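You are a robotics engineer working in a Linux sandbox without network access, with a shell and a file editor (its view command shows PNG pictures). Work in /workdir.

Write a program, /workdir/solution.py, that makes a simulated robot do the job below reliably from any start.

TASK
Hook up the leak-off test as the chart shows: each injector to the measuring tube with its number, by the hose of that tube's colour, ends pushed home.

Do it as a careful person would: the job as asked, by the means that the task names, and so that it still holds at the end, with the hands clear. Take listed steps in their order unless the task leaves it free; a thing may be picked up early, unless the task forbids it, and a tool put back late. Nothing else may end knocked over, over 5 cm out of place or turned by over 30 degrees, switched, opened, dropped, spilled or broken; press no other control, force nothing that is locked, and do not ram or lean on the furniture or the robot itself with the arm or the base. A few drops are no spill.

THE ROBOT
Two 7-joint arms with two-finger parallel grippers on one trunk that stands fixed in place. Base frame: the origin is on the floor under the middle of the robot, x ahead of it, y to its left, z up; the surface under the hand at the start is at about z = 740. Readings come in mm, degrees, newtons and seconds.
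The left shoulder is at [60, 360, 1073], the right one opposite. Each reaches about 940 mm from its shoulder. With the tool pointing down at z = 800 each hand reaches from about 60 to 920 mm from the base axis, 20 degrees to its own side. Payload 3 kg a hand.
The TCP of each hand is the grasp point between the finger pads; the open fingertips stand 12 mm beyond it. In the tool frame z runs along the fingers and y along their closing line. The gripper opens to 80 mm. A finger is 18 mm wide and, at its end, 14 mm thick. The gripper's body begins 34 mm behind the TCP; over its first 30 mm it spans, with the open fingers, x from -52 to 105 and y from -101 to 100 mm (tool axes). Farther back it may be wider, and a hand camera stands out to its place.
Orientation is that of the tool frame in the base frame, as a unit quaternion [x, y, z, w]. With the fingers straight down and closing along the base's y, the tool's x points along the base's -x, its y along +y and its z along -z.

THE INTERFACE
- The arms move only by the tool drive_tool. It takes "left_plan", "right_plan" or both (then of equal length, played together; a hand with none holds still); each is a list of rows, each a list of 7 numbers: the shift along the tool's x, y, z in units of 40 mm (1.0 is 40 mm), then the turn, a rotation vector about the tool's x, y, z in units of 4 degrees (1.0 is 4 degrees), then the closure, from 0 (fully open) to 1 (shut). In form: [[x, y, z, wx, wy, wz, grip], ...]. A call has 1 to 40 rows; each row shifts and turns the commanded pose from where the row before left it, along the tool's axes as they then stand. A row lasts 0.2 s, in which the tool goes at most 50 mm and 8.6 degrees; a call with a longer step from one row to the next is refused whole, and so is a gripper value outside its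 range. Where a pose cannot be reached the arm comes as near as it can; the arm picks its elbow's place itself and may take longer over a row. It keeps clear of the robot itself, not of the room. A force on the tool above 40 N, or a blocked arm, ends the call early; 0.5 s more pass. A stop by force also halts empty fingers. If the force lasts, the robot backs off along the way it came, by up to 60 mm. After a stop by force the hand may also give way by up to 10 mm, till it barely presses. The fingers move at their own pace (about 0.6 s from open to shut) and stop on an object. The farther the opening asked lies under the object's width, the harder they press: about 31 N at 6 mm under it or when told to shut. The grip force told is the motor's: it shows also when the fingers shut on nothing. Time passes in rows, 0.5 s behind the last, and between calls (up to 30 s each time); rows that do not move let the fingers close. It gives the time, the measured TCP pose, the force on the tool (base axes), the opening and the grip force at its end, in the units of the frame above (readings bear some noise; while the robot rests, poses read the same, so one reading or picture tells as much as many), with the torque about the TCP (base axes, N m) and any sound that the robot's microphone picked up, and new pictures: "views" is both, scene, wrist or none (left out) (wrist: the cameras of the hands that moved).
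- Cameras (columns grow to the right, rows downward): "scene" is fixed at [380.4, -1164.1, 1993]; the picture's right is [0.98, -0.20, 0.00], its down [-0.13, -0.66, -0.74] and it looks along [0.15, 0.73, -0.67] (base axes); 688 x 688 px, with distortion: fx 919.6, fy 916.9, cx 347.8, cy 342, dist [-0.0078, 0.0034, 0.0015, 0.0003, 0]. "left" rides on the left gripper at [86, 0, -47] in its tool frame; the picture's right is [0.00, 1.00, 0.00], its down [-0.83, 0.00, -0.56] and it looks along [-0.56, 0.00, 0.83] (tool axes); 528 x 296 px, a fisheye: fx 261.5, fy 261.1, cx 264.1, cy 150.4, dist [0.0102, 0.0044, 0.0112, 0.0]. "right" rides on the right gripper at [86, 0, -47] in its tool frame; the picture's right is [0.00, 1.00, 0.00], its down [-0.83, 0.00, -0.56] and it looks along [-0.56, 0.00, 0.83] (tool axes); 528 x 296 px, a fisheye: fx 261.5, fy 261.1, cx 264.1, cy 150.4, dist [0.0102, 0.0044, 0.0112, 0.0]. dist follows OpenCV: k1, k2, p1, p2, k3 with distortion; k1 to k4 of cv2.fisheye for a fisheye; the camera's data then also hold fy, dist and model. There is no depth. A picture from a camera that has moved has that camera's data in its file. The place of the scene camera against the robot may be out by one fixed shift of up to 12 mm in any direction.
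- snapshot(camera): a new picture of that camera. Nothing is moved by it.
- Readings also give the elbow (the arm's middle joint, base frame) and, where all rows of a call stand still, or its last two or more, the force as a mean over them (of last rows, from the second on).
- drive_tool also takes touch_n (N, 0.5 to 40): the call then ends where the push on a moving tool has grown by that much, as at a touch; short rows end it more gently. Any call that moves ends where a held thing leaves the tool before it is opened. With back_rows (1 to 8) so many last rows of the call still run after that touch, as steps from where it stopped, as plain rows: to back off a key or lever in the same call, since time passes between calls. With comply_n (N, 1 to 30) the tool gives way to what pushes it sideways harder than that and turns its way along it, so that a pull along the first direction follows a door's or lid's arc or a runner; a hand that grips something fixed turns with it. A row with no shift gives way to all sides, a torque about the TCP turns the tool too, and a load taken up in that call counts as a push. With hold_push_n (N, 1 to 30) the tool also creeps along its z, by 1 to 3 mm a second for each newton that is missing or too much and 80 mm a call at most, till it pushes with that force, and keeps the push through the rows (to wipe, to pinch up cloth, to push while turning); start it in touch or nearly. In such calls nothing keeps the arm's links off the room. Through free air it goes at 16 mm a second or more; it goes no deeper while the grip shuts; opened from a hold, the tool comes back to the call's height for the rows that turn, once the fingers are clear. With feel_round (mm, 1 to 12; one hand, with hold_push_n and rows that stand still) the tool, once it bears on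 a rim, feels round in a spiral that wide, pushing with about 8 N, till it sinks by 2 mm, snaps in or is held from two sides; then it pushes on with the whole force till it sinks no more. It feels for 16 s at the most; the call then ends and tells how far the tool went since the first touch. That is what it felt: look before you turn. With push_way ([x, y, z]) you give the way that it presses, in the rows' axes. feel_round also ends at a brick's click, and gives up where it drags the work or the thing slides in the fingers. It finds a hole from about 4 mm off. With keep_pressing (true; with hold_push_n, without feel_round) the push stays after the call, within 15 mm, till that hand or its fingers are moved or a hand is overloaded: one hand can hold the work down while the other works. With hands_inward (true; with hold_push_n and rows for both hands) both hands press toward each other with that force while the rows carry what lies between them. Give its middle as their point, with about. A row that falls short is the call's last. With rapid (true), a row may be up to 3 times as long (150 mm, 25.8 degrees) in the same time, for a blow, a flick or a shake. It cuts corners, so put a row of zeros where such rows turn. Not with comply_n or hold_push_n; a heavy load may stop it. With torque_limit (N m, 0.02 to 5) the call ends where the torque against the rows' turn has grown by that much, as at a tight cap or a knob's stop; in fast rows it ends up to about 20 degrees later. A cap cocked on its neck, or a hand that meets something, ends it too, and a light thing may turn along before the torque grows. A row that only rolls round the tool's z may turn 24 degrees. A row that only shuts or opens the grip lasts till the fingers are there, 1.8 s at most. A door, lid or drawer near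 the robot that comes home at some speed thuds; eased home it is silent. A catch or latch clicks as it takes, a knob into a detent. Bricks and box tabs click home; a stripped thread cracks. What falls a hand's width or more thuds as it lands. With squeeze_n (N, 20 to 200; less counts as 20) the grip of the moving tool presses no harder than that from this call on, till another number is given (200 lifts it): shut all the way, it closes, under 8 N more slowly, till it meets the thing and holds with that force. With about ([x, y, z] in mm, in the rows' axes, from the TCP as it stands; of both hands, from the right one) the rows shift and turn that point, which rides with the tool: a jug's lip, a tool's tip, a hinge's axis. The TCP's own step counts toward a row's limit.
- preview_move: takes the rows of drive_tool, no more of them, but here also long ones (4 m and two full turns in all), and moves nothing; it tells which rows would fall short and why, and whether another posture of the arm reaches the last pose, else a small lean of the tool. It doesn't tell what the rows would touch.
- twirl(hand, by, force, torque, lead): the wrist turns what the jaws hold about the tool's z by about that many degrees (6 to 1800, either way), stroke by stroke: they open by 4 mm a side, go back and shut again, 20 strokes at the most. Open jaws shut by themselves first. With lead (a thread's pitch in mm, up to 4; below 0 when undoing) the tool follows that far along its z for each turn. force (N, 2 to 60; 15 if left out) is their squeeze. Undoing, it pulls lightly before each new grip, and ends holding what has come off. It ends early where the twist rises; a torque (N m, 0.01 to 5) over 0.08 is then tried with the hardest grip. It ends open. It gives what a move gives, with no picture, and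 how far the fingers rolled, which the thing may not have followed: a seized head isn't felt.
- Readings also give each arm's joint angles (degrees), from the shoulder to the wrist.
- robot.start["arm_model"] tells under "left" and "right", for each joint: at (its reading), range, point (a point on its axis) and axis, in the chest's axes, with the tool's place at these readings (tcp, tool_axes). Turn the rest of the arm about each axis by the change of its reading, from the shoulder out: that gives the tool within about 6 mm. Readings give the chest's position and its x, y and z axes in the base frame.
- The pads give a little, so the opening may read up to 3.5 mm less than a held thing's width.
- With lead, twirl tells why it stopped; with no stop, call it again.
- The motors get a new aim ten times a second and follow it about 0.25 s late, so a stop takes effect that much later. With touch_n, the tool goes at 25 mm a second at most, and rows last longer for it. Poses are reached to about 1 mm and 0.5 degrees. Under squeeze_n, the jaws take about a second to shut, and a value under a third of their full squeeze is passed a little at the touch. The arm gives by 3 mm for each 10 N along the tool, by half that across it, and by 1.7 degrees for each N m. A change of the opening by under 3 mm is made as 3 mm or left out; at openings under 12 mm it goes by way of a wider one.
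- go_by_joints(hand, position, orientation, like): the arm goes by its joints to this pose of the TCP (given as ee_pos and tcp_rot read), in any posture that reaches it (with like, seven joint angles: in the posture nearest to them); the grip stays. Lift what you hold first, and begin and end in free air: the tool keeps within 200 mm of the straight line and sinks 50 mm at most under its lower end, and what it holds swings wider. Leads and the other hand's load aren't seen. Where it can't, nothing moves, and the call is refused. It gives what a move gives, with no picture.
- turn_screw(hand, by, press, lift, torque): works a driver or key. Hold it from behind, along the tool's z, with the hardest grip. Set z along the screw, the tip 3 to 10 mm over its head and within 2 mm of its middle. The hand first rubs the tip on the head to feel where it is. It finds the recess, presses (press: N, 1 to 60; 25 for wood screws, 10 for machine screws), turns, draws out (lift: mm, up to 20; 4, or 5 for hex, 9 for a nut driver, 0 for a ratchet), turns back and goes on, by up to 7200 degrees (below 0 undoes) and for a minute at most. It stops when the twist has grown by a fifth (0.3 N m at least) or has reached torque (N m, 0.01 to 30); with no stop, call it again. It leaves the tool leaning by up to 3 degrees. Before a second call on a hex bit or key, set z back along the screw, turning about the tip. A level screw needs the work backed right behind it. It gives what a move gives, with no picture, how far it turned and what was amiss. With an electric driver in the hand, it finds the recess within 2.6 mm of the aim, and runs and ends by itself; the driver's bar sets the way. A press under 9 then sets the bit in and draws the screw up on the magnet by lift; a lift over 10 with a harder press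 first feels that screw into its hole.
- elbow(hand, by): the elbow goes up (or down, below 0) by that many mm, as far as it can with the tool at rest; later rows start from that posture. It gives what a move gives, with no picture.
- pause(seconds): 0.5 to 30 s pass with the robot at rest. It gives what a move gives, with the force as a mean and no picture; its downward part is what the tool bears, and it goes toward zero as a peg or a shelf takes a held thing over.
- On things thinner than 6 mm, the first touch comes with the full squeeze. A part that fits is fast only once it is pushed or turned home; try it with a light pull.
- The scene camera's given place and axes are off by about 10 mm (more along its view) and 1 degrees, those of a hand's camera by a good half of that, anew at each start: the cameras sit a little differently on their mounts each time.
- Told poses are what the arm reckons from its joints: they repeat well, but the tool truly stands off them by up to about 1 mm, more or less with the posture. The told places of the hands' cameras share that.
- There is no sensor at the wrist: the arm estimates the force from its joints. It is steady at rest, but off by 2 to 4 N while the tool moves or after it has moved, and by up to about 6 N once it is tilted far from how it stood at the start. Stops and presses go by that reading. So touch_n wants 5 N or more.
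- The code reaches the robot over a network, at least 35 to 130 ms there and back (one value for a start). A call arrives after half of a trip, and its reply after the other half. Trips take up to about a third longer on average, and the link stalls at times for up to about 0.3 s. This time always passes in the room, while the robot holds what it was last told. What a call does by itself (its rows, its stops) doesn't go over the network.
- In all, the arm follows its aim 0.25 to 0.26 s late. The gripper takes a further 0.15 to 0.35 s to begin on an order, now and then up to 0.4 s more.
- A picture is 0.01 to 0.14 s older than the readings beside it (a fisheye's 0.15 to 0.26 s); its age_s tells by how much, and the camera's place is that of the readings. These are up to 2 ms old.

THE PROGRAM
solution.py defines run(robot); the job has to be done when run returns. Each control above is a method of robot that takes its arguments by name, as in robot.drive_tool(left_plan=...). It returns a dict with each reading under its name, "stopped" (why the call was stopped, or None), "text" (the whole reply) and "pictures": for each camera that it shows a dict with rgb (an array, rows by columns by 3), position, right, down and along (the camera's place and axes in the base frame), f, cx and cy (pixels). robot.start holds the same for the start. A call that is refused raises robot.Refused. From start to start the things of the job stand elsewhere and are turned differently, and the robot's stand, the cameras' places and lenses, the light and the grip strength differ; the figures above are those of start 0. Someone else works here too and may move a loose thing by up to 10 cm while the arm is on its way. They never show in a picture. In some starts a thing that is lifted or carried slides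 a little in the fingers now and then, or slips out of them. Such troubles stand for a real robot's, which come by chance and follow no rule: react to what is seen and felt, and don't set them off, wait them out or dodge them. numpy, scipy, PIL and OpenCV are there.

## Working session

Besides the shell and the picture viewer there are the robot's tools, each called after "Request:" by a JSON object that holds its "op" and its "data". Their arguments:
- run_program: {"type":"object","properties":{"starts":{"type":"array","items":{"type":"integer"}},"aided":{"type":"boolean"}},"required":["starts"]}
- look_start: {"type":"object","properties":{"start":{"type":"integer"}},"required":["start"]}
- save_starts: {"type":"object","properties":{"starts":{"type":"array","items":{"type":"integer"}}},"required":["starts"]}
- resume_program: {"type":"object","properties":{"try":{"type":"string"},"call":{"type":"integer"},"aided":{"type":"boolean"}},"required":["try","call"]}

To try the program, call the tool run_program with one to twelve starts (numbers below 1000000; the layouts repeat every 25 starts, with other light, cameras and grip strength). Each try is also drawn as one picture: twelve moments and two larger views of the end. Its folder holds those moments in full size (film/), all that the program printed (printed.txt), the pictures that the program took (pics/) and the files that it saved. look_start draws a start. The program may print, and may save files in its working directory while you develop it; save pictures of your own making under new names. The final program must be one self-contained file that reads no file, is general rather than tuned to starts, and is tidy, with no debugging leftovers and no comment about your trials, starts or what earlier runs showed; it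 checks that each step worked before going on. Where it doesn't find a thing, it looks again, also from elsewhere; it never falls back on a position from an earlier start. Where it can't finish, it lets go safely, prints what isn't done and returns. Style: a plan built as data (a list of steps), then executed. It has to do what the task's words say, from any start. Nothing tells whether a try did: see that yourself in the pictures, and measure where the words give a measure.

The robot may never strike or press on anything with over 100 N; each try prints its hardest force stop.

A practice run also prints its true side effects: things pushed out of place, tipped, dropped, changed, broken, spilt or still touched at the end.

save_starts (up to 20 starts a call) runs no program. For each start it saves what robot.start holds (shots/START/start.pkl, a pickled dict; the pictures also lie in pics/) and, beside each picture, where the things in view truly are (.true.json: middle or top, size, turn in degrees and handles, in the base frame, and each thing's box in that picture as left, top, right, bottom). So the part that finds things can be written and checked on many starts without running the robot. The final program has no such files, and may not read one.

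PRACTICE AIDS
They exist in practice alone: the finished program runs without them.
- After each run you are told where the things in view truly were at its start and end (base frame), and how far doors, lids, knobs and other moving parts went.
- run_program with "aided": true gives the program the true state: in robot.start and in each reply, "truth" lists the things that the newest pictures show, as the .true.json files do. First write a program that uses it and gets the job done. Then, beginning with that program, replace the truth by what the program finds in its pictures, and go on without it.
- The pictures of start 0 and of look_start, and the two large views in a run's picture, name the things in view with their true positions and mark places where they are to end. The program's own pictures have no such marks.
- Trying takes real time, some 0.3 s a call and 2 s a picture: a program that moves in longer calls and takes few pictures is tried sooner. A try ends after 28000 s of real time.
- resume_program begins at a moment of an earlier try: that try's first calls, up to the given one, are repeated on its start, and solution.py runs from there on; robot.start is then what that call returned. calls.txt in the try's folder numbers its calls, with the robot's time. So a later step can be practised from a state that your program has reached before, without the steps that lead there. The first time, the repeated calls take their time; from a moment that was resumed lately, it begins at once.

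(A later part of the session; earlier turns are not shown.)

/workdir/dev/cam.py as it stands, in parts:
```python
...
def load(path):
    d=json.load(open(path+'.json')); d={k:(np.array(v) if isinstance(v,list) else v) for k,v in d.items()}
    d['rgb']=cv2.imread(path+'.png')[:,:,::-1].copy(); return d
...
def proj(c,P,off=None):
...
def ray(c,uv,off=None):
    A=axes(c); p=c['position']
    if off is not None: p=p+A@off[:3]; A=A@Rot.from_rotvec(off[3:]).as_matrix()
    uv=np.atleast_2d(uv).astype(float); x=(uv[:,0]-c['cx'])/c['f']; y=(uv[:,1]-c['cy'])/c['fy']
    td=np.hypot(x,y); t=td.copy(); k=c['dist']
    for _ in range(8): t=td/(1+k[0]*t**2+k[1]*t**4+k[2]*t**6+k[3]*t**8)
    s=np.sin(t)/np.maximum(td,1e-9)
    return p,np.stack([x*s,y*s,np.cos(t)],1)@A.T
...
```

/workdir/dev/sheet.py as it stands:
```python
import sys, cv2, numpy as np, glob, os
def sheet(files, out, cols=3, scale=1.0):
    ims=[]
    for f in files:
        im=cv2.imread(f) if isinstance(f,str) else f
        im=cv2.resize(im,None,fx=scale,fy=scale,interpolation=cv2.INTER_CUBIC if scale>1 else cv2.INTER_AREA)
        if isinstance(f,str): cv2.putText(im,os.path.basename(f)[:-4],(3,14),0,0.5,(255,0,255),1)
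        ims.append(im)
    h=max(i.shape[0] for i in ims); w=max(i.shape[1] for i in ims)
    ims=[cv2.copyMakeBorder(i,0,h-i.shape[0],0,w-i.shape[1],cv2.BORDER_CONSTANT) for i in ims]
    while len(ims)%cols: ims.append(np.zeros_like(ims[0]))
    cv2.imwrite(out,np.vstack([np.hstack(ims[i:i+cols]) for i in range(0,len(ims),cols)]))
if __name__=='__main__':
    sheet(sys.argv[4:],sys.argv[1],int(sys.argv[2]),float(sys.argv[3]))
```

Request:
{"op": "run_program", "data": {"starts": [0,3,21,22,1,9]}}

```text
start 0: the program ran to its end; ended at 41 s after 36 calls; force stops 0; side effects: none; picture: runs/005_start0/film.png
truly, at the start (base frame, mm): red hose middle [492.0, -168.0, 743.0]; red hose end middle [493.0, -17.0, 747.0], turned 10.0 degrees; red hose end middle [543.0, -26.0, 747.0], turned 162.0 degrees; blue hose middle [663.0, 346.0, 743.0]; blue hose end middle [614.0, 203.0, 747.0], turned 8.0 degrees; blue hose end middle [663.0, 195.0, 747.0], turned 107.0 degrees; yellow hose middle [600.0, 170.0, 743.0]; yellow hose end middle [594.0, 43.0, 747.0], turned 18.0 degrees; yellow hose end middle [639.0, 22.0, 747.0], turned 151.0 degrees; green hose middle [692.0, -234.0, 743.0]; green hose end middle [637.0, -97.0, 747.0], turned -167.0 degrees; green hose end middle [684.0, -81.0, 747.0], turned 24.0 degrees
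truly, at the end (base frame, mm): red hose middle [492.0, -168.0, 743.0]; red hose end middle [493.0, -17.0, 747.0], turned 10.0 degrees; red hose end middle [543.0, -26.0, 747.0], turned 162.0 degrees; blue hose middle [663.0, 346.0, 743.0]; blue hose end middle [614.0, 203.0, 747.0], turned 8.0 degrees; blue hose end middle [663.0, 195.0, 747.0], turned 107.0 degrees; yellow hose middle [600.0, 170.0, 743.0]; yellow hose end middle [594.0, 43.0, 747.0], turned 18.0 degrees; yellow hose end middle [639.0, 22.0, 747.0], turned 151.0 degrees; green hose middle [692.0, -234.0, 743.0]; green hose end middle [637.0, -97.0, 747.0], turned -167.0 degrees; green hose end middle [684.0, -81.0, 747.0], turned 24.0 degrees
0 980] err [-0.4  0.7  1.1] [-0.1   0.02  0.12] None F [-0.2, -1.0, 3.2] j [21.4, 29.0, 11.9, 94.2, -14.3, 49.5, 40.1] t 4.9
right go [ 670 -120  980] err [ 0.7 -0.5 -0.5] [-0.22  0.02  0.13] None F [0.7, 1.0, 1.6] j [12.1, 19.8, 10.6, 108.8, -10.5, 42.7, 29.1] t 6.7
right go [680 -60 930] err [-0.9  0.1  0.1] [ 0.05 -0.02 -0.25] None F [-0.9, 0.8, 1.6] j [28.6, 25.9, -3.9, 112.8, -38.3, 17.5, 59.6] t 8.3
right go [ 680 -120  960] err [ 0.3  0.3 -0.1] [ 0.1   0.09 -0.13] None F [0.2, 0.2, 1.5] j [-3.7, 23.2, 25.7, 111.5, -10.6, 33.3, -8.0] t 10.4
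right go [680   0 960] err [ 0.  -0.3  0.4] [0.03 0.18 0.08] None F [1.1, -0.5, 2.6] j [28.6, 33.2, 5.1, 89.3, -20.6, 53.7, 79.6] t 13.6
right go [ 680 -120 1000] err [-0.6 -0.2  0. ] [0.11 0.06 0.01] None F [-0.6, -0.4, 0.8] j [8.2, 34.4, 15.6, 78.9, -3.2, 81.9, 23.1] t 16.0
right go [580 -60 950] err [0.7 0.6 0.1] [ 0.   -0.34  0.  ] None F [0.3, 1.8, 1.5] j [13.5, 17.7, 17.3, 114.8, -7.1, 48.2, 34.8] t 17.7
right go [ 500 -300 1080] err [ 0.  -1.1 -0.2] [-0.46  0.   -0.11] None F [0.5, 0.6, 1.6] j [1.1, -18.4, 5.9, 137.0, 2.7, 61.3, 5.3] t 20.1
right go [ 450 -420 1100] err [0.1 0.2 1.3] [ 0.    0.11 -0.11] None F [0.2, 1.1, 2.1] j [-6.7, -28.4, -1.8, 142.5, -1.0, 65.9, -8.0] t 21.5
left go [ 600  110 1050] err [0.6 0.4 0.5] [0. 0. 0.] None F [-0.2, -0.3, 1.0] j [9.5, 9.5, 16.1, 109.9, -3.0, 61.0, 26.8] t 24.3
left go [670 170 980] err [-0.8  0.7 -0.1] [ 0.1   0.13 -0.12] None F [-0.4, -2.5, 1.2] j [6.6, 17.0, 11.7, 113.0, -9.6, 41.2, 24.4] t 25.8
left go [670  50 980] err [ 0.1 -1.  -0.7] [0.   0.13 0.  ] None F [-0.1, -0.7, 1.2] j [16.3, 25.1, 12.9, 100.8, -13.8, 46.6, 36.5] t 27.6
left go [680 110 930] err [ 0.1  1.2 -0.1] [ 0.17 -0.13  0.19] None F [-2.4, -2.5, 2.7] j [23.2, 23.2, -3.4, 117.8, -39.8, 13.6, 57.0] t 29.1
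left go [680  50 960] err [ 0.2 -0.5 -0.1] [-0.45  0.04  0.09] None F [-0.4, -2.1, 3.6] j [28.6, 28.7, 0.6, 96.9, -18.5, 49.6, 75.6] t 31.3
left go [680 170 960] err [-0.1 -0.2  0.3] [ 0.23 -0.27 -0.14] None F [0.3, -0.8, -0.5] j [-2.9, 19.6, 20.0, 115.6, -2.6, 31.6, -17.7] t 34.5
left go [ 680  170 1000] err [-0.9 -0.8 -0.2] [-0.31 -0.18 -0.27] None F [-0.6, -0.4, -2.0] j [6.0, 30.7, 12.9, 84.3, -2.4, 80.0, 18.8] t 36.8
left go [580 110 950] err [0.8 0.5 0.3] [0.11 0.   0.11] None F [-2.8, -0.8, -0.2] j [10.8, 13.9, 15.2, 119.9, -4.9, 46.7, 28.9] t 38.5
left go [ 500  300 1080] err [-1.2 -0.3  0.9] [ 0.23 -0.11  0.11] None F [-0.3, 0.6, 0.0] j [1.5, -18.6, 5.8, 137.1, 2.4, 61.4, 5.8] t 40.7

start 3: the program ran to its end; ended at 41 s after 36 calls; force stops 0; side effects: none; picture: runs/005_start3/film.png
truly, at the start (base frame, mm): red hose middle [550.0, -240.0, 743.0]; red hose end middle [561.0, -89.0, 747.0], turned 6.0 degrees; red hose end middle [610.0, -101.0, 747.0], turned 158.0 degrees; blue hose middle [713.0, 69.0, 743.0]; blue hose end middle [681.0, -70.0, 747.0], turned 148.0 degrees; blue hose end middle [729.0, -86.0, 747.0], turned 142.0 degrees; yellow hose middle [502.0, 200.0, 733.0]; yellow hose end middle [554.0, 58.0, 747.0], turned -146.0 degrees; yellow hose end middle [597.0, 85.0, 747.0], turned -148.0 degrees; green hose middle [656.0, -329.0, 743.0]; green hose end middle [678.0, -180.0, 747.0], turned 152.0 degrees; green hose end middle [725.0, -195.0, 747.0], turned -10.0 degrees
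truly, at the end (base frame, mm): red hose middle [550.0, -240.0, 743.0]; red hose end middle [561.0, -89.0, 747.0], turned 6.0 degrees; red hose end middle [610.0, -101.0, 747.0], turned 158.0 degrees; blue hose middle [713.0, 69.0, 743.0]; blue hose end middle [681.0, -70.0, 747.0], turned 148.0 degrees; blue hose end middle [729.0, -86.0, 747.0], turned 142.0 degrees; yellow hose middle [502.0, 200.0, 733.0]; yellow hose end middle [554.0, 58.0, 747.0], turned -146.0 degrees; yellow hose end middle [597.0, 85.0, 747.0], turned -148.0 degrees; green hose middle [656.0, -329.0, 743.0]; green hose end middle [678.0, -180.0, 747.0], turned 152.0 degrees; green hose end middle [725.0, -195.0, 747.0], turned -10.0 degrees
r [ 0.1 -1.3 -0.3] [ 0.09  0.13 -0.24] None F [0.1, -0.9, 1.0] j [20.6, 29.1, 12.8, 94.3, -15.0, 49.6, 40.1] t 5.9
right go [ 670 -120  980] err [-0.3  0.   0.5] [-0.09 -0.33  0.24] None F [0.3, 0.3, 0.6] j [11.4, 19.6, 11.5, 109.0, -11.2, 42.6, 29.8] t 7.5
right go [680 -60 930] err [-0.3  0.8 -0.5] [0.14 0.34 0.08] None F [-1.0, -0.4, -0.4] j [27.7, 26.0, -2.8, 112.5, -38.7, 18.0, 60.2] t 9.0
right go [ 680 -120  960] err [-0.7 -0.7  0.5] [-0.01 -0.42 -0.37] None F [-0.1, 0.1, -1.2] j [-5.0, 23.1, 26.9, 112.1, -10.9, 32.6, -8.2] t 11.2
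right go [680   0 960] err [ 0.8  0.1 -0.8] [ 0.24  0.11 -0.06] None F [-1.3, -0.6, -0.3] j [28.1, 33.6, 5.8, 88.9, -21.2, 54.0, 79.8] t 14.3
right go [ 680 -120 1000] err [ 0.   0.5 -0.2] [0.1  0.06 0.13] None F [-0.2, 1.4, -0.6] j [7.6, 34.5, 16.4, 78.8, -3.6, 81.8, 23.4] t 16.6
right go [580 -60 950] err [-0.9  0.3  0.2] [ 0.11 -0.23  0.  ] None F [1.1, 0.1, -0.7] j [12.8, 17.6, 18.1, 114.9, -7.5, 48.4, 35.2] t 18.3
right go [ 500 -300 1080] err [ 1.1 -0.9 -1.4] [-0.34  0.    0.  ] None F [0.3, -0.9, -0.5] j [-2.6, -18.3, 9.5, 136.9, 3.8, 61.2, 4.5] t 20.7
right go [ 450 -420 1100] err [0.1 0.3 1.1] [ 0.    0.11 -0.11] None F [1.3, -0.2, -0.7] j [-8.1, -28.3, -0.5, 142.5, -0.3, 65.9, -8.6] t 22.1
left go [ 600  110 1050] err [ 2.9  0.5 -1.2] [-0.23  0.23 -0.46] None F [0.6, 1.2, 0.2] j [16.9, 9.8, 8.3, 109.3, -1.7, 61.2, 26.3] t 24.9
left go [670 170 980] err [ 0.1 -0.4 -0.1] [0.12 0.02 0.1 ] None F [0.1, 2.7, -1.0] j [13.4, 16.8, 4.6, 113.0, -6.5, 40.8, 22.2] t 26.4
left go [670  50 980] err [ 0.  -0.3  1.1] [ 0.12 -0.1   0.1 ] None F [-0.3, 1.2, 0.5] j [22.0, 24.3, 6.5, 101.2, -10.1, 46.0, 34.0] t 28.1
left go [680 110 930] err [ 0.1  0.6 -0.3] [-0.17 -0.13 -0.19] None F [1.2, 0.7, -0.7] j [29.6, 23.4, -9.5, 118.3, -34.2, 12.7, 53.8] t 29.6
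left go [680  50 960] err [-1.1 -0.9 -0.2] [-0.17 -0.01  0.27] None F [-1.1, 2.3, 1.0] j [34.2, 28.6, -5.8, 97.3, -14.4, 48.8, 73.0] t 31.8
left go [680 170 960] err [ 0.4  0.5 -0.1] [ 0.1  -0.34 -0.01] None F [1.7, 1.3, -0.9] j [3.1, 19.1, 13.8, 115.6, 1.3, 31.4, -20.5] t 34.9
left go [ 680  170 1000] err [-0.2  0.1 -0.3] [ 0.03  0.06 -0.23] None F [0.4, 0.0, 0.7] j [10.4, 30.5, 7.0, 83.9, 0.9, 80.2, 16.8] t 37.2
left go [580 110 950] err [0.4 0.  0.5] [ 0.   -0.11  0.  ] None F [0.3, 2.7, 1.5] j [16.7, 13.6, 9.2, 120.0, -3.0, 46.5, 27.7] t 38.9
left go [ 500  300 1080] err [ 0.4 -0.2 -0.9] [0.23 0.23 0.11] None F [1.2, 1.4, -1.2] j [7.4, -18.0, 0.3, 136.8, 0.3, 61.4, 7.4] t 41.1

start 21: the program ran to its end; ended at 38 s after 36 calls; force stops 0; side effects: none; picture: runs/005_start21/film.png
truly, at the start (base frame, mm): red hose middle [462.0, -183.0, 739.0]; red hose end middle [493.0, -35.0, 747.0], turned -23.0 degrees; red hose end middle [539.0, -55.0, 747.0], turned -23.0 degrees; blue hose middle [666.0, 353.0, 743.0]; blue hose end middle [630.0, 213.0, 747.0], turned 151.0 degrees; blue hose end middle [677.0, 199.0, 747.0], turned 155.0 degrees; yellow hose middle [510.0, 271.0, 743.0]; yellow hose end middle [516.0, 120.0, 747.0], turned 153.0 degrees; yellow hose end middle [565.0, 130.0, 747.0], turned -174.0 degrees; green hose middle [679.0, -198.0, 743.0]; green hose end middle [607.0, -70.0, 747.0], turned -160.0 degrees; green hose end middle [651.0, -47.0, 747.0], turned 31.0 degrees; hose chart middle [933.0, -63.0, 873.0], turned -85.0 degrees
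truly, at the end (base frame, mm): red hose middle [462.0, -183.0, 739.0]; red hose end middle [493.0, -35.0, 747.0], turned -23.0 degrees; red hose end middle [539.0, -55.0, 747.0], turned -23.0 degrees; blue hose middle [666.0, 353.0, 743.0]; blue hose end middle [630.0, 213.0, 747.0], turned 151.0 degrees; blue hose end middle [677.0, 199.0, 747.0], turned 155.0 degrees; yellow hose middle [510.0, 271.0, 743.0]; yellow hose end middle [516.0, 120.0, 747.0], turned 153.0 degrees; yellow hose end middle [565.0, 130.0, 747.0], turned -174.0 degrees; green hose middle [679.0, -198.0, 743.0]; green hose end middle [607.0, -70.0, 747.0], turned -160.0 degrees; green hose end middle [651.0, -47.0, 747.0], turned 31.0 degrees
0.2] [ 0.11  0.24 -0.01] None F [0.4, -0.2, 0.8] j [25.7, 28.8, 6.9, 94.1, -11.2, 49.4, 38.2] t 4.3
right go [ 670 -120  980] err [ 0.1 -0.1  0.4] [-0.11  0.02  0.01] None F [0.2, -0.6, 1.4] j [17.0, 19.5, 5.5, 108.8, -8.1, 42.7, 27.5] t 5.9
right go [680 -60 930] err [ 0.4  0.  -0.1] [ 0.09 -0.13  0.33] None F [-1.5, -0.3, -0.9] j [33.2, 26.2, -8.7, 113.2, -34.3, 16.3, 57.6] t 7.3
right go [ 680 -120  960] err [-0.6  0.2  0. ] [ 0.14 -0.13 -0.39] None F [-0.6, 0.2, -0.6] j [0.0, 22.4, 21.8, 112.0, -7.6, 32.7, -10.3] t 9.3
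right go [680   0 960] err [ 0.5 -0.6 -0.3] [-0.09  0.1   0.24] None F [-1.2, -0.2, -0.1] j [31.6, 33.2, 1.4, 89.4, -18.3, 53.0, 78.5] t 12.3
right go [ 680 -120 1000] err [ 0.3 -0.1  0.1] [ 0.14  0.06 -0.21] None F [0.3, -0.4, 1.5] j [10.9, 34.2, 12.0, 78.5, -1.4, 82.0, 21.8] t 14.6
right go [580 -60 950] err [0.1 1.3 0.3] [-0.23  0.    0.11] None F [-0.4, -0.7, 0.5] j [17.0, 17.5, 13.7, 114.7, -5.3, 48.4, 33.7] t 16.2
right go [ 500 -300 1080] err [-0.7 -0.1  1.2] [-0.11  0.11  0.  ] None F [0.1, -0.5, -0.6] j [4.7, -18.4, 2.9, 136.9, 1.1, 61.6, 6.9] t 18.4
right go [ 450 -420 1100] err [ 0.6 -0.2  0.4] [-0.11  0.11  0.  ] None F [-0.5, 0.9, 0.7] j [-1.6, -28.4, -6.5, 142.5, -3.3, 65.8, -5.9] t 19.8
left go [ 600  110 1050] err [-0.1 -0.3 -0.8] [0.   0.   0.11] None F [1.6, -0.2, -0.8] j [10.0, 9.5, 15.6, 110.1, -2.9, 60.8, 26.8] t 22.5
left go [670 170 980] err [-0.1  0.   0.4] [-0.1   0.24  0.12] None F [1.8, -1.7, 0.5] j [7.1, 17.1, 11.2, 112.8, -9.6, 41.5, 24.2] t 23.9
left go [670  50 980] err [-0.1  0.2 -0.1] [ 0.11 -0.21 -0.01] None F [1.5, -0.9, -0.2] j [16.6, 24.7, 12.5, 101.3, -13.7, 46.2, 36.3] t 25.7
left go [680 110 930] err [0.6 0.  0.1] [-0.06 -0.02 -0.22] None F [0.3, -2.6, -0.4] j [23.8, 23.3, -3.7, 117.6, -39.3, 14.0, 57.2] t 27.1
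left go [680  50 960] err [-1.2 -0.5  0.2] [-0.01 -0.19  0.14] None F [0.4, -1.2, 0.4] j [28.9, 28.3, 0.3, 97.5, -18.5, 48.9, 75.7] t 29.1
left go [680 170 960] err [ 0.4  0.6 -0.3] [-0.04  0.06 -0.24] None F [0.8, -0.9, -1.2] j [-2.4, 19.7, 19.4, 115.4, -2.8, 31.8, -17.3] t 31.9
left go [ 680  170 1000] err [-0.6 -0.4  0.1] [0.08 0.06 0.24] None F [0.6, -0.6, -0.6] j [5.9, 30.8, 12.7, 84.1, -1.9, 80.1, 18.1] t 34.2
left go [580 110 950] err [0.2 0.3 0. ] [ 0.11  0.   -0.11] None F [0.4, -0.4, -0.8] j [11.1, 13.9, 14.9, 120.1, -4.8, 46.5, 29.1] t 35.8
left go [ 500  300 1080] err [ 0.  -0.9  0.4] [-0.34 -0.11  0.  ] None F [-0.2, -1.0, -1.2] j [1.8, -18.4, 5.8, 136.9, 1.7, 61.3, 6.4] t 37.8

start 22: the program ran to its end; ended at 39 s after 36 calls; force stops 0; side effects: none; picture: runs/005_start22/film.png
truly, at the start (base frame, mm): red hose middle [621.0, -33.0, 743.0]; red hose end middle [567.0, 108.0, 747.0], turned 32.0 degrees; red hose end middle [616.0, 118.0, 747.0], turned -177.0 degrees; blue hose middle [628.0, 395.0, 745.0]; blue hose end middle [687.0, 258.0, 747.0], turned -149.0 degrees; blue hose end middle [717.0, 274.0, 747.0], turned -147.0 degrees; yellow hose middle [622.0, 410.0, 745.0]; yellow hose end middle [553.0, 274.0, 747.0], turned -18.0 degrees; yellow hose end middle [593.0, 264.0, 747.0], turned 178.0 degrees; green hose middle [749.0, -107.0, 743.0]; green hose end middle [692.0, 19.0, 747.0], turned -152.0 degrees; green hose end middle [734.0, 47.0, 747.0], turned 39.0 degrees
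truly, at the end (base frame, mm): red hose middle [621.0, -33.0, 743.0]; red hose end middle [567.0, 108.0, 747.0], turned 32.0 degrees; red hose end middle [616.0, 118.0, 747.0], turned -177.0 degrees; blue hose middle [628.0, 395.0, 745.0]; blue hose end middle [687.0, 258.0, 747.0], turned -149.0 degrees; blue hose end middle [717.0, 274.0, 747.0], turned -147.0 degrees; yellow hose middle [622.0, 410.0, 745.0]; yellow hose end middle [553.0, 274.0, 747.0], turned -18.0 degrees; yellow hose end middle [593.0, 264.0, 747.0], turned 178.0 degrees; green hose middle [749.0, -107.0, 743.0]; green hose end middle [692.0, 19.0, 747.0], turned -152.0 degrees; green hose end middle [734.0, 47.0, 747.0], turned 39.0 degrees
70   0 980] err [0.2 0.  0.6] [0.01 0.13 0.11] None F [-2.2, -1.1, 0.2] j [26.0, 28.8, 6.5, 94.0, -10.9, 49.4, 38.1] t 4.0
right go [ 670 -120  980] err [ 0.8 -0.5  0.3] [-0.14  0.02 -0.33] None F [-0.5, 1.5, 1.6] j [17.3, 19.6, 5.1, 108.7, -7.9, 42.7, 27.0] t 5.7
right go [680 -60 930] err [0.  0.4 0.3] [ 0.11 -0.13 -0.03] None F [-1.2, -1.9, 2.2] j [33.4, 26.2, -8.9, 113.1, -33.9, 16.4, 57.1] t 7.2
right go [ 680 -120  960] err [0.  0.  0.1] [ 0.1   0.09 -0.13] None F [-0.6, -0.6, 1.7] j [0.5, 22.4, 21.2, 111.8, -7.4, 33.0, -10.2] t 9.3
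right go [680   0 960] err [ 0.1  0.1 -0.2] [-0.04  0.32  0.09] None F [-1.5, 0.5, 1.3] j [31.8, 33.1, 1.2, 89.5, -17.9, 53.0, 78.1] t 12.3
right go [ 680 -120 1000] err [0.  0.2 0.7] [-0.01 -0.41  0.11] None F [-0.1, 1.7, 1.0] j [11.1, 33.6, 11.5, 79.3, -1.0, 81.2, 21.9] t 14.6
right go [580 -60 950] err [-1.   0.2  0.3] [0.   0.23 0.11] None F [0.1, 0.9, 2.1] j [17.3, 17.3, 13.3, 114.8, -5.1, 48.6, 33.5] t 16.3
right go [ 500 -300 1080] err [ 0.3 -0.4 -0.6] [-0.11 -0.46 -0.11] None F [-0.4, 0.4, 1.2] j [5.0, -18.4, 2.5, 137.3, 1.0, 60.8, 6.8] t 18.6
right go [ 450 -420 1100] err [-0.1 -0.4  1.1] [ 0.11  0.   -0.11] None F [-1.3, 0.2, 0.6] j [-1.3, -28.5, -6.7, 142.5, -3.6, 65.9, -5.8] t 20.0
left go [ 600  110 1050] err [ 0.1  0.6 -0.6] [ 0.   -0.11  0.  ] None F [0.3, 3.0, 1.3] j [8.0, 9.6, 17.7, 110.1, -3.3, 60.7, 27.1] t 22.7
left go [670 170 980] err [-0.3  0.2 -0.7] [0.   0.24 0.  ] None F [1.7, 1.9, 1.6] j [5.3, 17.3, 13.2, 112.9, -10.3, 41.3, 24.7] t 24.2
left go [670  50 980] err [-0.2 -0.5  0.8] [0.01 0.24 0.11] None F [-1.6, 2.7, 1.0] j [15.1, 25.1, 14.3, 100.8, -14.5, 46.9, 36.8] t 25.9
left go [680 110 930] err [-0.2  0.6 -0.7] [-0.06 -0.13 -0.22] None F [1.1, 4.3, 2.7] j [22.4, 23.3, -2.5, 117.6, -41.1, 13.9, 58.5] t 27.4
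left go [680  50 960] err [-0.3 -0.9  0.5] [ 0.24 -0.23  0.11] None F [-0.7, 3.0, -0.3] j [27.5, 28.4, 1.9, 97.4, -19.5, 48.9, 76.2] t 29.5
left go [680 170 960] err [ 0.1  1.  -0.2] [-0.17 -0.01 -0.12] None F [0.0, 1.6, 1.0] j [-3.9, 19.8, 21.0, 115.4, -3.9, 31.9, -16.8] t 32.4
left go [ 680  170 1000] err [ 0.4 -0.2  0.4] [-0.13  0.06  0.1 ] None F [-1.4, 3.0, -0.4] j [4.9, 31.2, 14.1, 83.5, -2.8, 80.6, 18.7] t 34.7
left go [580 110 950] err [-0.5 -0.4  0.6] [0.11 0.23 0.  ] None F [-0.7, 2.9, 0.8] j [9.6, 13.9, 16.6, 120.0, -5.1, 46.9, 29.2] t 36.4
left go [ 500  300 1080] err [ 0.6  0.4 -0.4] [-0.23 -0.23  0.11] None F [0.8, 0.4, -0.4] j [0.1, -18.4, 7.2, 137.0, 2.4, 61.1, 5.7] t 38.5

start 1: the program ran to its end; ended at 40 s after 36 calls; force stops 0; side effects: none; picture: runs/005_start1/film.png
truly, at the start (base frame, mm): red hose middle [624.0, -216.0, 743.0]; red hose end middle [538.0, -92.0, 747.0], turned 51.0 degrees; red hose end middle [583.0, -70.0, 747.0], turned -165.0 degrees; blue hose middle [643.0, 143.0, 743.0]; blue hose end middle [624.0, -3.0, 747.0], turned 163.0 degrees; blue hose end middle [674.0, -8.0, 747.0], turned 146.0 degrees; yellow hose middle [467.0, 119.0, 741.0]; yellow hose end middle [525.0, -21.0, 747.0], turned -148.0 degrees; yellow hose end middle [567.0, 6.0, 747.0], turned -148.0 degrees; green hose middle [704.0, -281.0, 749.0]; green hose end middle [636.0, -153.0, 747.0], turned -156.0 degrees; green hose end middle [680.0, -130.0, 747.0], turned 50.0 degrees
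truly, at the end (base frame, mm): red hose middle [624.0, -216.0, 743.0]; red hose end middle [538.0, -92.0, 747.0], turned 51.0 degrees; red hose end middle [583.0, -70.0, 747.0], turned -165.0 degrees; blue hose middle [643.0, 143.0, 743.0]; blue hose end middle [624.0, -3.0, 747.0], turned 163.0 degrees; blue hose end middle [674.0, -8.0, 747.0], turned 146.0 degrees; yellow hose middle [467.0, 119.0, 741.0]; yellow hose end middle [525.0, -21.0, 747.0], turned -148.0 degrees; yellow hose end middle [567.0, 6.0, 747.0], turned -148.0 degrees; green hose middle [704.0, -281.0, 749.0]; green hose end middle [636.0, -153.0, 747.0], turned -156.0 degrees; green hose end middle [680.0, -130.0, 747.0], turned 50.0 degrees
rr [ 0.6  0.3 -0.4] [0.   0.13 0.  ] None F [-0.3, 1.4, -1.0] j [20.8, 29.4, 12.6, 93.8, -14.9, 49.8, 40.3] t 5.8
right go [ 670 -120  980] err [ 0.  -0.9  0.5] [0.   0.13 0.  ] None F [0.1, 0.5, -0.6] j [11.4, 19.8, 11.4, 108.7, -11.0, 43.1, 29.4] t 7.4
right go [680 -60 930] err [ 0.   0.5 -0.3] [-0.06 -0.38 -0.22] None F [-0.7, -0.2, -0.5] j [28.3, 26.0, -3.7, 112.8, -39.6, 17.1, 60.9] t 8.8
right go [ 680 -120  960] err [-0.6  0.   0.1] [-0.31 -0.04  0.07] None F [-2.0, 0.9, -0.4] j [-4.9, 23.2, 26.8, 111.8, -10.6, 33.1, -8.0] t 10.9
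right go [680   0 960] err [ 0.9 -0.2 -0.2] [-0.09  0.1   0.24] None F [0.1, 0.6, -1.0] j [28.1, 33.4, 5.8, 89.1, -21.2, 53.8, 80.0] t 13.9
right go [ 680 -120 1000] err [0.4 0.3 0.7] [0.11 0.17 0.01] None F [-1.6, 1.0, 0.5] j [7.7, 34.7, 16.3, 78.4, -3.6, 82.3, 23.3] t 16.1
right go [580 -60 950] err [-0.7  0.  -0.3] [ 0.11 -0.23 -0.11] None F [-0.4, -0.1, -0.7] j [12.8, 17.7, 18.1, 114.9, -7.5, 48.3, 35.1] t 17.8
right go [ 500 -300 1080] err [ 0.6 -0.7  0.7] [ 0.   -0.11 -0.11] None F [0.1, 0.7, 0.7] j [-2.5, -18.5, 9.6, 136.8, 3.4, 61.4, 4.9] t 20.2
right go [ 450 -420 1100] err [-0.6  0.9 -0.4] [ 0.   -0.11 -0.11] None F [-0.3, 0.7, -0.5] j [-8.0, -28.5, -0.7, 142.9, -0.3, 65.5, -8.5] t 21.6
left go [ 600  110 1050] err [ 0.6  0.2 -1.2] [0. 0. 0.] None F [0.8, 0.7, -1.5] j [21.6, 9.3, 3.3, 110.0, -0.6, 60.7, 25.2] t 24.3
left go [670 170 980] err [-0.1  0.9  0.3] [-0.35  0.02 -0.08] None F [1.3, 0.4, -0.2] j [18.0, 16.7, -0.2, 113.0, -5.0, 41.0, 21.3] t 25.7
left go [670  50 980] err [-0.7 -0.4  0.4] [ 0.1   0.13 -0.12] None F [1.6, -0.5, 0.4] j [27.7, 24.3, 0.1, 101.2, -6.4, 45.9, 32.0] t 27.4
left go [680 110 930] err [ 0.9  0.9 -0.2] [-0.11 -0.27  0.03] None F [1.0, 1.4, 0.4] j [35.5, 23.8, -15.4, 118.9, -28.1, 11.2, 49.1] t 28.9
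left go [680  50 960] err [-0.7 -0.4 -0.1] [0.03 0.06 0.14] None F [-0.3, 1.2, 0.5] j [39.9, 28.9, -12.5, 97.7, -10.0, 47.8, 70.5] t 30.9
left go [680 170 960] err [0.5 0.1 0.7] [-0.17 -0.13  0.14] None F [0.6, -0.7, 0.1] j [9.5, 18.7, 7.2, 115.4, 4.7, 31.8, -22.8] t 33.7
left go [ 680  170 1000] err [ 0.2  0.3 -1. ] [-0.13  0.06  0.1 ] None F [0.3, -0.5, -0.2] j [15.2, 30.3, 0.8, 84.0, 3.6, 80.1, 14.8] t 35.9
left go [580 110 950] err [ 0.7 -0.7  1.1] [ 0.34  0.11 -0.11] None F [1.9, -0.7, -1.2] j [22.7, 13.4, 3.0, 119.8, -0.5, 46.7, 26.1] t 37.5
left go [ 500  300 1080] err [ 1.  -0.2 -0.1] [ 0.   -0.11  0.  ] None F [0.4, -0.5, -0.7] j [13.2, -18.1, -5.1, 136.8, -1.9, 61.2, 9.3] t 40.3

start 9: the program ran to its end; ended at 37 s after 36 calls; force stops 0; side effects: none; picture: runs/005_start9/film.png
truly, at the start (base frame, mm): red hose middle [526.0, -57.0, 744.0]; red hose end middle [507.0, 95.0, 747.0], turned 0.0 degrees; red hose end middle [556.0, 88.0, 747.0], turned -4.0 degrees; blue hose middle [625.0, 406.0, 743.0]; blue hose end middle [584.0, 261.0, 747.0], turned 161.0 degrees; blue hose end middle [633.0, 255.0, 747.0], turned 92.0 degrees; yellow hose middle [459.0, 315.0, 736.0]; yellow hose end middle [487.0, 166.0, 747.0], turned -157.0 degrees; yellow hose end middle [534.0, 185.0, 747.0], turned -157.0 degrees; green hose middle [594.0, -98.0, 744.0]; green hose end middle [615.0, 49.0, 747.0], turned 161.0 degrees; green hose end middle [665.0, 38.0, 747.0], turned 148.0 degrees
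truly, at the end (base frame, mm): red hose middle [526.0, -57.0, 744.0]; red hose end middle [507.0, 95.0, 747.0], turned 0.0 degrees; red hose end middle [556.0, 88.0, 747.0], turned -4.0 degrees; blue hose middle [625.0, 406.0, 743.0]; blue hose end middle [584.0, 261.0, 747.0], turned 161.0 degrees; blue hose end middle [633.0, 255.0, 747.0], turned 92.0 degrees; yellow hose middle [459.0, 315.0, 736.0]; yellow hose end middle [487.0, 166.0, 747.0], turned -157.0 degrees; yellow hose end middle [534.0, 185.0, 747.0], turned -157.0 degrees; green hose middle [594.0, -98.0, 744.0]; green hose end middle [615.0, 49.0, 747.0], turned 161.0 degrees; green hose end middle [665.0, 38.0, 747.0], turned 148.0 degrees
80] err [ 0.   0.7 -0.2] [0.01 0.13 0.11] None F [0.1, -0.3, -0.1] j [31.6, 28.7, -0.1, 94.2, -6.8, 48.9, 35.8] t 4.4
right go [ 670 -120  980] err [-0.5 -0.6 -0.1] [-0.09  0.02  0.24] None F [-0.2, 0.5, -0.1] j [23.6, 19.4, -1.7, 109.1, -4.7, 42.4, 25.4] t 6.0
right go [680 -60 930] err [-0.1  0.3  0. ] [ 0.18 -0.02 -0.64] None F [-0.3, -0.2, -0.8] j [39.1, 26.5, -14.5, 113.7, -27.8, 15.3, 52.3] t 7.4
right go [ 680 -120  960] err [0.3 0.1 0.4] [-0.09 -0.33  0.15] None F [-0.1, 1.3, -0.2] j [5.5, 21.7, 15.9, 112.0, -3.2, 32.4, -12.7] t 9.4
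right go [680   0 960] err [-0.5  0.2 -0.9] [0.   0.06 0.11] None F [0.5, 0.3, -1.3] j [36.1, 33.1, -4.0, 89.8, -14.7, 52.4, 76.6] t 12.1
right go [ 680 -120 1000] err [ 0.2 -0.7  0.4] [ 0.14  0.06 -0.21] None F [0.3, 1.1, -0.1] j [14.8, 33.7, 6.5, 78.6, 1.5, 82.0, 20.1] t 14.3
right go [580 -60 950] err [-0.4  0.7  0. ] [-0.23 -0.34  0.  ] None F [2.3, -0.2, 0.9] j [22.2, 17.0, 8.2, 115.1, -3.2, 47.8, 32.2] t 15.9
right go [ 500 -300 1080] err [0.1 0.8 1.2] [0.11 0.   0.  ] None F [0.7, 0.4, -0.4] j [10.1, -18.3, -2.1, 136.8, -0.8, 61.5, 8.5] t 18.1
right go [ 450 -420 1100] err [-0.1 -0.1  0.3] [0. 0. 0.] None F [0.8, 2.2, -0.2] j [4.6, -29.1, -12.0, 142.6, -6.4, 66.0, -3.3] t 19.4
left go [ 600  110 1050] err [ 1.2 -0.4  0.8] [-0.11  0.    0.23] None F [1.7, 0.2, -1.4] j [5.7, 9.9, 20.2, 109.6, -4.0, 61.2, 27.4] t 22.0
left go [670 170 980] err [-0.8  1.4  0.2] [ 0.09  0.02 -0.24] None F [1.5, 2.2, -0.9] j [3.1, 17.2, 15.4, 113.1, -11.4, 41.2, 25.6] t 23.4
left go [670  50 980] err [ 0.9 -0.9 -0.2] [-0.02 -0.1  -0.23] None F [-0.1, 0.1, -0.7] j [13.5, 25.4, 16.2, 100.7, -16.0, 46.8, 37.9] t 25.1
left go [680 110 930] err [-0.3 -0.3  0.3] [ 0.22 -0.02 -0.06] None F [0.8, -0.4, -3.9] j [20.2, 23.2, -0.2, 117.4, -42.0, 14.5, 58.7] t 26.4
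left go [680  50 960] err [-0.1 -0.3 -0.3] [-0.32 -0.05  0.04] None F [0.1, 0.2, -0.5] j [25.8, 28.7, 3.9, 96.9, -20.4, 49.9, 76.7] t 28.4
left go [680 170 960] err [0.9 0.5 0.2] [-0.01  0.07 -0.03] None F [-0.4, 1.3, -1.9] j [-7.9, 20.6, 25.1, 115.1, -6.6, 32.2, -15.0] t 31.4
left go [ 680  170 1000] err [-0.7  0.1 -0.7] [-0.11 -0.07 -0.01] None F [-1.0, 2.2, -0.4] j [1.8, 31.3, 18.0, 84.3, -4.7, 80.0, 19.9] t 33.6
left go [580 110 950] err [0.4 0.2 1. ] [ 0.23 -0.11  0.  ] None F [0.3, 1.8, -2.3] j [5.7, 14.1, 20.5, 120.1, -6.4, 46.6, 30.0] t 35.2
left go [ 500  300 1080] err [-0.5 -0.2 -0.6] [0.34 0.23 0.  ] None F [0.2, 0.4, -1.3] j [-3.6, -18.6, 10.6, 137.0, 4.2, 61.5, 4.4] t 37.2
```

```bash
cd /workdir
cat > dev/t3.py <<'E'
import sys; sys.path.insert(0,'dev')
from cam import *
import pickle
from sheet import sheet
def dots(rgb):
    g=cv2.cvtColor(rgb,cv2.COLOR_RGB2GRAY).astype(np.float32)
    g=cv2.GaussianBlur(g,(0,0),0.6)
    out=[]
    for size in (7,13,21):
        k=cv2.getStructuringElement(cv2.MORPH_ELLIPSE,(size,size))
        lid=cv2.morphologyEx(g,cv2.MORPH_CLOSE,k)
        dip=(lid-g)/(lid+5)
        dip[lid<45]=0
        peaks=(dip>=cv2.dilate(dip,k))&(dip>0.35)
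        h=size
        for y,x in zip(*np.nonzero(peaks)):
            if min(x,y)<h or x>=g.shape[1]-h or y>=g.shape[0]-h: continue
            if any(abs(x-o[0])+abs(y-o[1])<5 for o in out): continue
            w=g[y-h:y+h+1,x-h:x+h+1]; top=lid[y,x]; low=g[y,x]
            n,lab=cv2.connectedComponents((w<0.5*(top+low)).astype(np.uint8))
            m=(lab==lab[h,h]).astype(np.uint8)
            if m[0].any() or m[-1].any() or m[:,0].any() or m[:,-1].any(): continue
            near=cv2.dilate(m,np.ones((3,3),np.uint8))
            ring=(cv2.dilate(near,np.ones((3,3),np.uint8))-near)>0
            col=rgb[y-h:y+h+1,x-h:x+h+1][ring].astype(float)
            lv=np.median(w[ring]); mc=np.median(col,0)
            if w[ring].std()>0.16*lv or (mc.max()-mc.min())/mc.max()>0.42 or low>0.62*lv: continue
            wt=np.clip((0.9*lv-w)/(0.9*lv-(low+0.2*(lv-low))),0,1)*near
            yy,xx=np.mgrid[y-h:y+h+1,x-h:x+h+1]
            out.append(((wt*xx).sum()/wt.sum(),(wt*yy).sum()/wt.sum(),wt.sum()))
    return np.array(out).reshape(-1,3)
if __name__=='__main__':
  ims=[]
  for s in (21,22,1):
    log=pickle.load(open(f'runs/005_start{s}/log.pkl','rb'))
    for h,p,R,c in [log[i] for i in (0,1,3,4,9,11)]:
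        im=c['rgb'][:,:,::-1].copy()
        for x,y,a in dots(c['rgb']): cv2.circle(im,(int(x+.5),int(y+.5)),7,(255,0,255),1)
        ims.append(im)
  sheet(ims,'v/a.png',3,1)
E
python3 dev/t3.py
```

```text
(no output)
```

View /workdir/v/a.png

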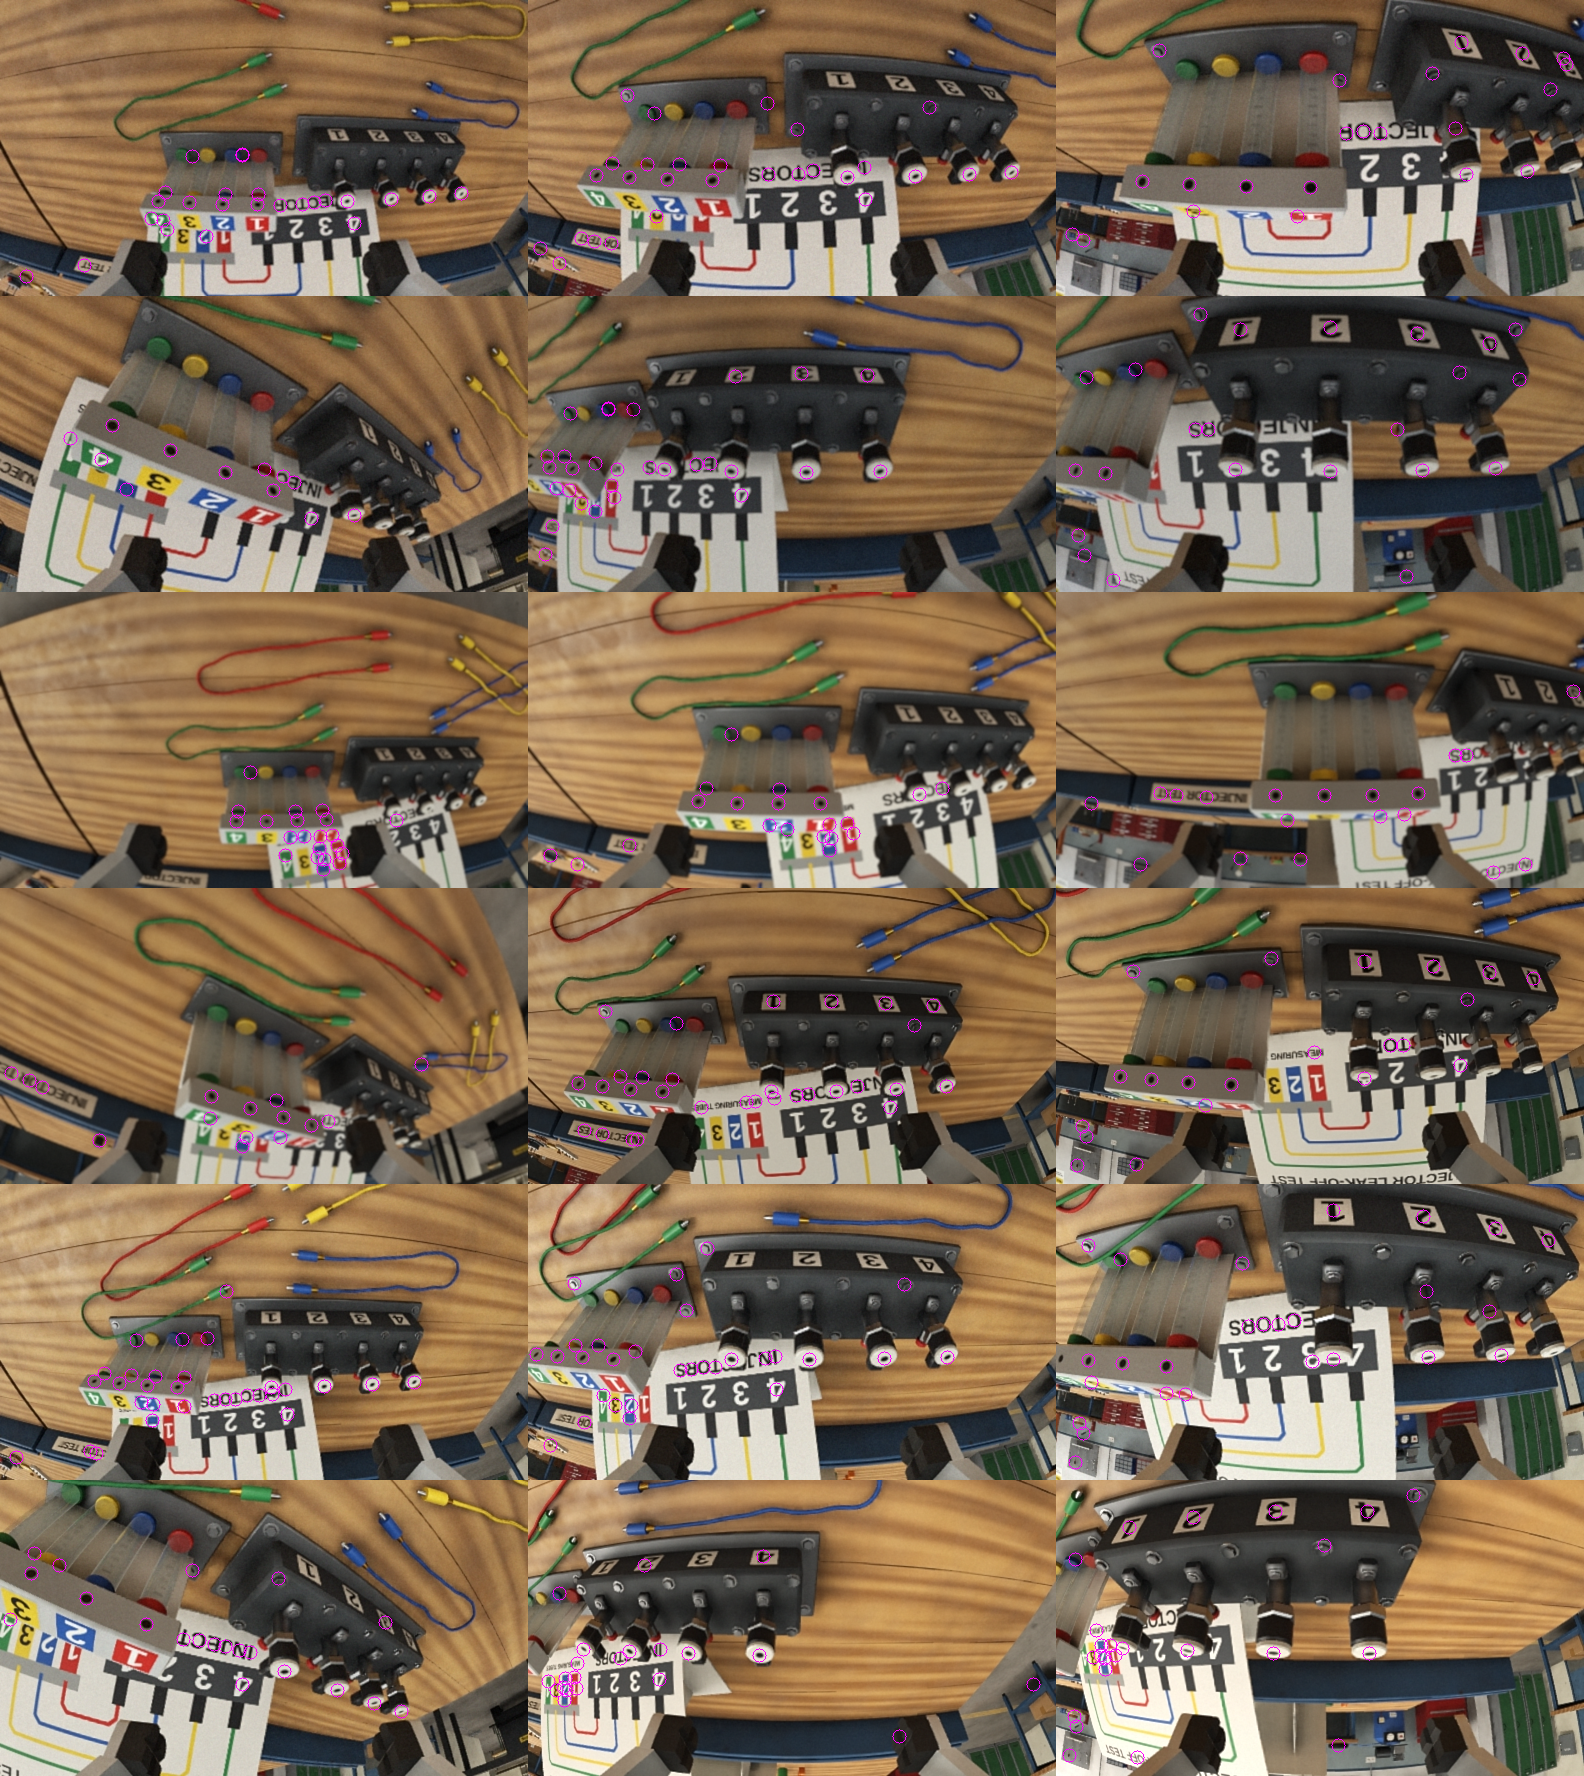

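```bash
cd /workdir && cat > dev/t4.py <<'E'
import sys; sys.path.insert(0,'dev')
from cam import *
from t3 import dots
import pickle
from scipy.optimize import least_squares
def rows(c,D,z,lo,hi):
    p,d=ray(c,D[:,:2]); ok=d[:,2]<-0.2
    P=p+d*((z-p[2])/np.minimum(d[:,2],-1e-3))[:,None]
    idx=np.nonzero(ok&(P[:,0]>690)&(P[:,0]<880)&(abs(P[:,1])<450))[0]
    best=None
    for i in idx:
        for j in idx:
            v=(P[j]-P[i])/3
            if not(lo<v[1]<hi and abs(v[0])<0.15*v[1]): continue
            e=[np.linalg.norm(P[idx]-(P[i]+v*k),axis=1) for k in (1,2)]
            s=e[0].min()+e[1].min()
            if s<4: yield [i,idx[e[0].argmin()],idx[e[1].argmin()],j],P[i]+1.5*v,v[1]
for s in (0,3,21,22,1,9):
    log=pickle.load(open(f'runs/005_start{s}/log.pkl','rb'))
    D=[dots(l[3]['rgb']) for l in log]
    P0=[]
    for z,lo,hi in ((875,36,45),(862,62,76)):
        f=[(m,v) for l,d in zip(log,D) for _,m,v in rows(l[3],d,z,lo,hi)]
        M=np.array([m for m,v in f]); sc=[(np.linalg.norm(M-m,axis=1)<14).sum() for m in M]; k=np.linalg.norm(M-M[np.argmax(sc)],axis=1)<14
        m=M[k].mean(0); v=np.mean([f[i][1] for i in np.nonzero(k)[0]])
        P0+=[m+np.array([0,v*(i-1.5),0]) for i in range(4)]
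    x=np.concatenate([np.zeros(12),np.ravel(P0)])
    for gate in (12,6,2.5):
        obs=[]
        for l,d in zip(log,D):
            o=0 if l[0]=='left' else 6
            uv=proj(l[3],x[12:].reshape(-1,3),x[o:o+6])
            for i,u in enumerate(uv):
                e=np.linalg.norm(d[:,:2]-u,axis=1)
                if e.min()<gate: obs.append((l[3],o,i,d[e.argmin(),:2]))
        def res(x):
            r=[proj(c,x[12+3*i:15+3*i],x[o:o+6])[0]-u for c,o,i,u in obs]
            return np.concatenate(r+[x[o:o+3]/5*.3 for o in (0,6)]+[x[o+3:o+6]/0.01*.3 for o in (0,6)])
        r=least_squares(res,x,loss='soft_l1',f_scale=0.5); x=r.x
    Q=x[12:].reshape(-1,3)
    print(s,len(obs),'rms %.2f'%np.sqrt(np.mean(r.fun**2)),'L',x[:3].round(1),np.degrees(x[3:6]).round(2),'R',x[6:9].round(1),np.degrees(x[9:12]).round(2))
    print('   x',Q[:,0].round(1),'\n   y',Q[:,1].round(1),np.diff(Q[:,1]).round(1),'\n   z',Q[:,2].round(1))
E
python3 dev/t4.py
```

```text
0 105 rms 0.40 L [ 2.1 -2.1 -9.6] [0.24 0.63 0.17] R [ 0.7 -4.5 -8.5] [0.39 0.44 0.45]
   x [744.9 744.7 744.8 744.7 750.8 750.6 750.2 750.2] 
   y [-193.6 -151.6 -109.7  -67.6   47.   112.2  177.5  242.7] [ 42.1  41.9  42.  114.7  65.2  65.3  65.2] 
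   z [875.7 875.6 875.4 875.2 865.4 865.3 865.3 865.1]
3 92 rms 0.30 L [-3.9  0.5  5.9] [-0.42  0.28  0.05] R [ 1.8  0.5 -8.6] [ 0.24 -0.06 -1.05]
   x [793.6 793.6 793.7 793.7 800.1 799.9 799.8 799.7] 
   y [-292.3 -250.5 -208.7 -167.   -52.8   11.9   76.9  141.8] [ 41.8  41.8  41.8 114.2  64.7  65.   64.9] 
   z [874.8 874.8 874.7 874.8 865.3 865.3 865.4 865.4]
21 101 rms 0.42 L [-2.5 -0.5  5.2] [-0.17 -0.28 -0.35] R [-0.1 -2.8  4.3] [-0.46  0.37 -0.29]
   x [742.5 742.6 743.  743.  749.6 749.7 749.9 750.2] 
   y [-192.5 -150.7 -108.8  -66.8   47.7  112.9  178.1  243.6] [ 41.9  41.9  41.9 114.5  65.1  65.2  65.5] 
   z [875.3 875.1 874.8 874.7 864.7 864.5 864.3 863.9]
22 76 rms 0.24 L [-1.8  4.   1.9] [-0.7  -0.04 -0.07] R [ 4.4 -1.  -6.8] [-0.09  0.36  0.19]
   x [793.4 793.7 794.1 794.4 801.2 801.5 802.  801.9] 
   y [-93.2 -51.3  -9.4  32.6 147.3 212.5 277.9 342.9] [ 41.9  41.9  42.  114.7  65.2  65.4  64.9] 
   z [876.4 876.2 876.1 876.  866.1 865.8 865.6 865.6]
1 96 rms 0.37 L [-1.9 -0.6  2.3] [-0.22  0.22 -0.65] R [-2.6 -1.5  9.1] [-0.32  0.03 -0.23]
   x [743.2 742.7 742.7 742.8 749.5 749.6 749.7 749.6] 
   y [-295.3 -252.5 -210.8 -168.9  -54.1   11.4   77.   142.6] [ 42.8  41.7  41.9 114.8  65.5  65.6  65.6] 
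   z [875.3 875.6 875.5 875.2 864.9 864.6 864.3 864.3]
9 101 rms 0.37 L [-0.4 -2.7  2.7] [-0.53  0.22  0.24] R [ 2.  -0.4 13.2] [-0.41 -0.16 -0.09]
   x [743.7 743.8 743.8 743.7 749.7 749.7 749.6 749.9] 
   y [-92.9 -50.7  -8.4  33.9 148.9 213.9 278.9 344.4] [ 42.3  42.3  42.3 114.9  65.   65.1  65.5] 
   z [872.8 872.8 872.9 873.  863.8 863.7 863.8 863.6]
```

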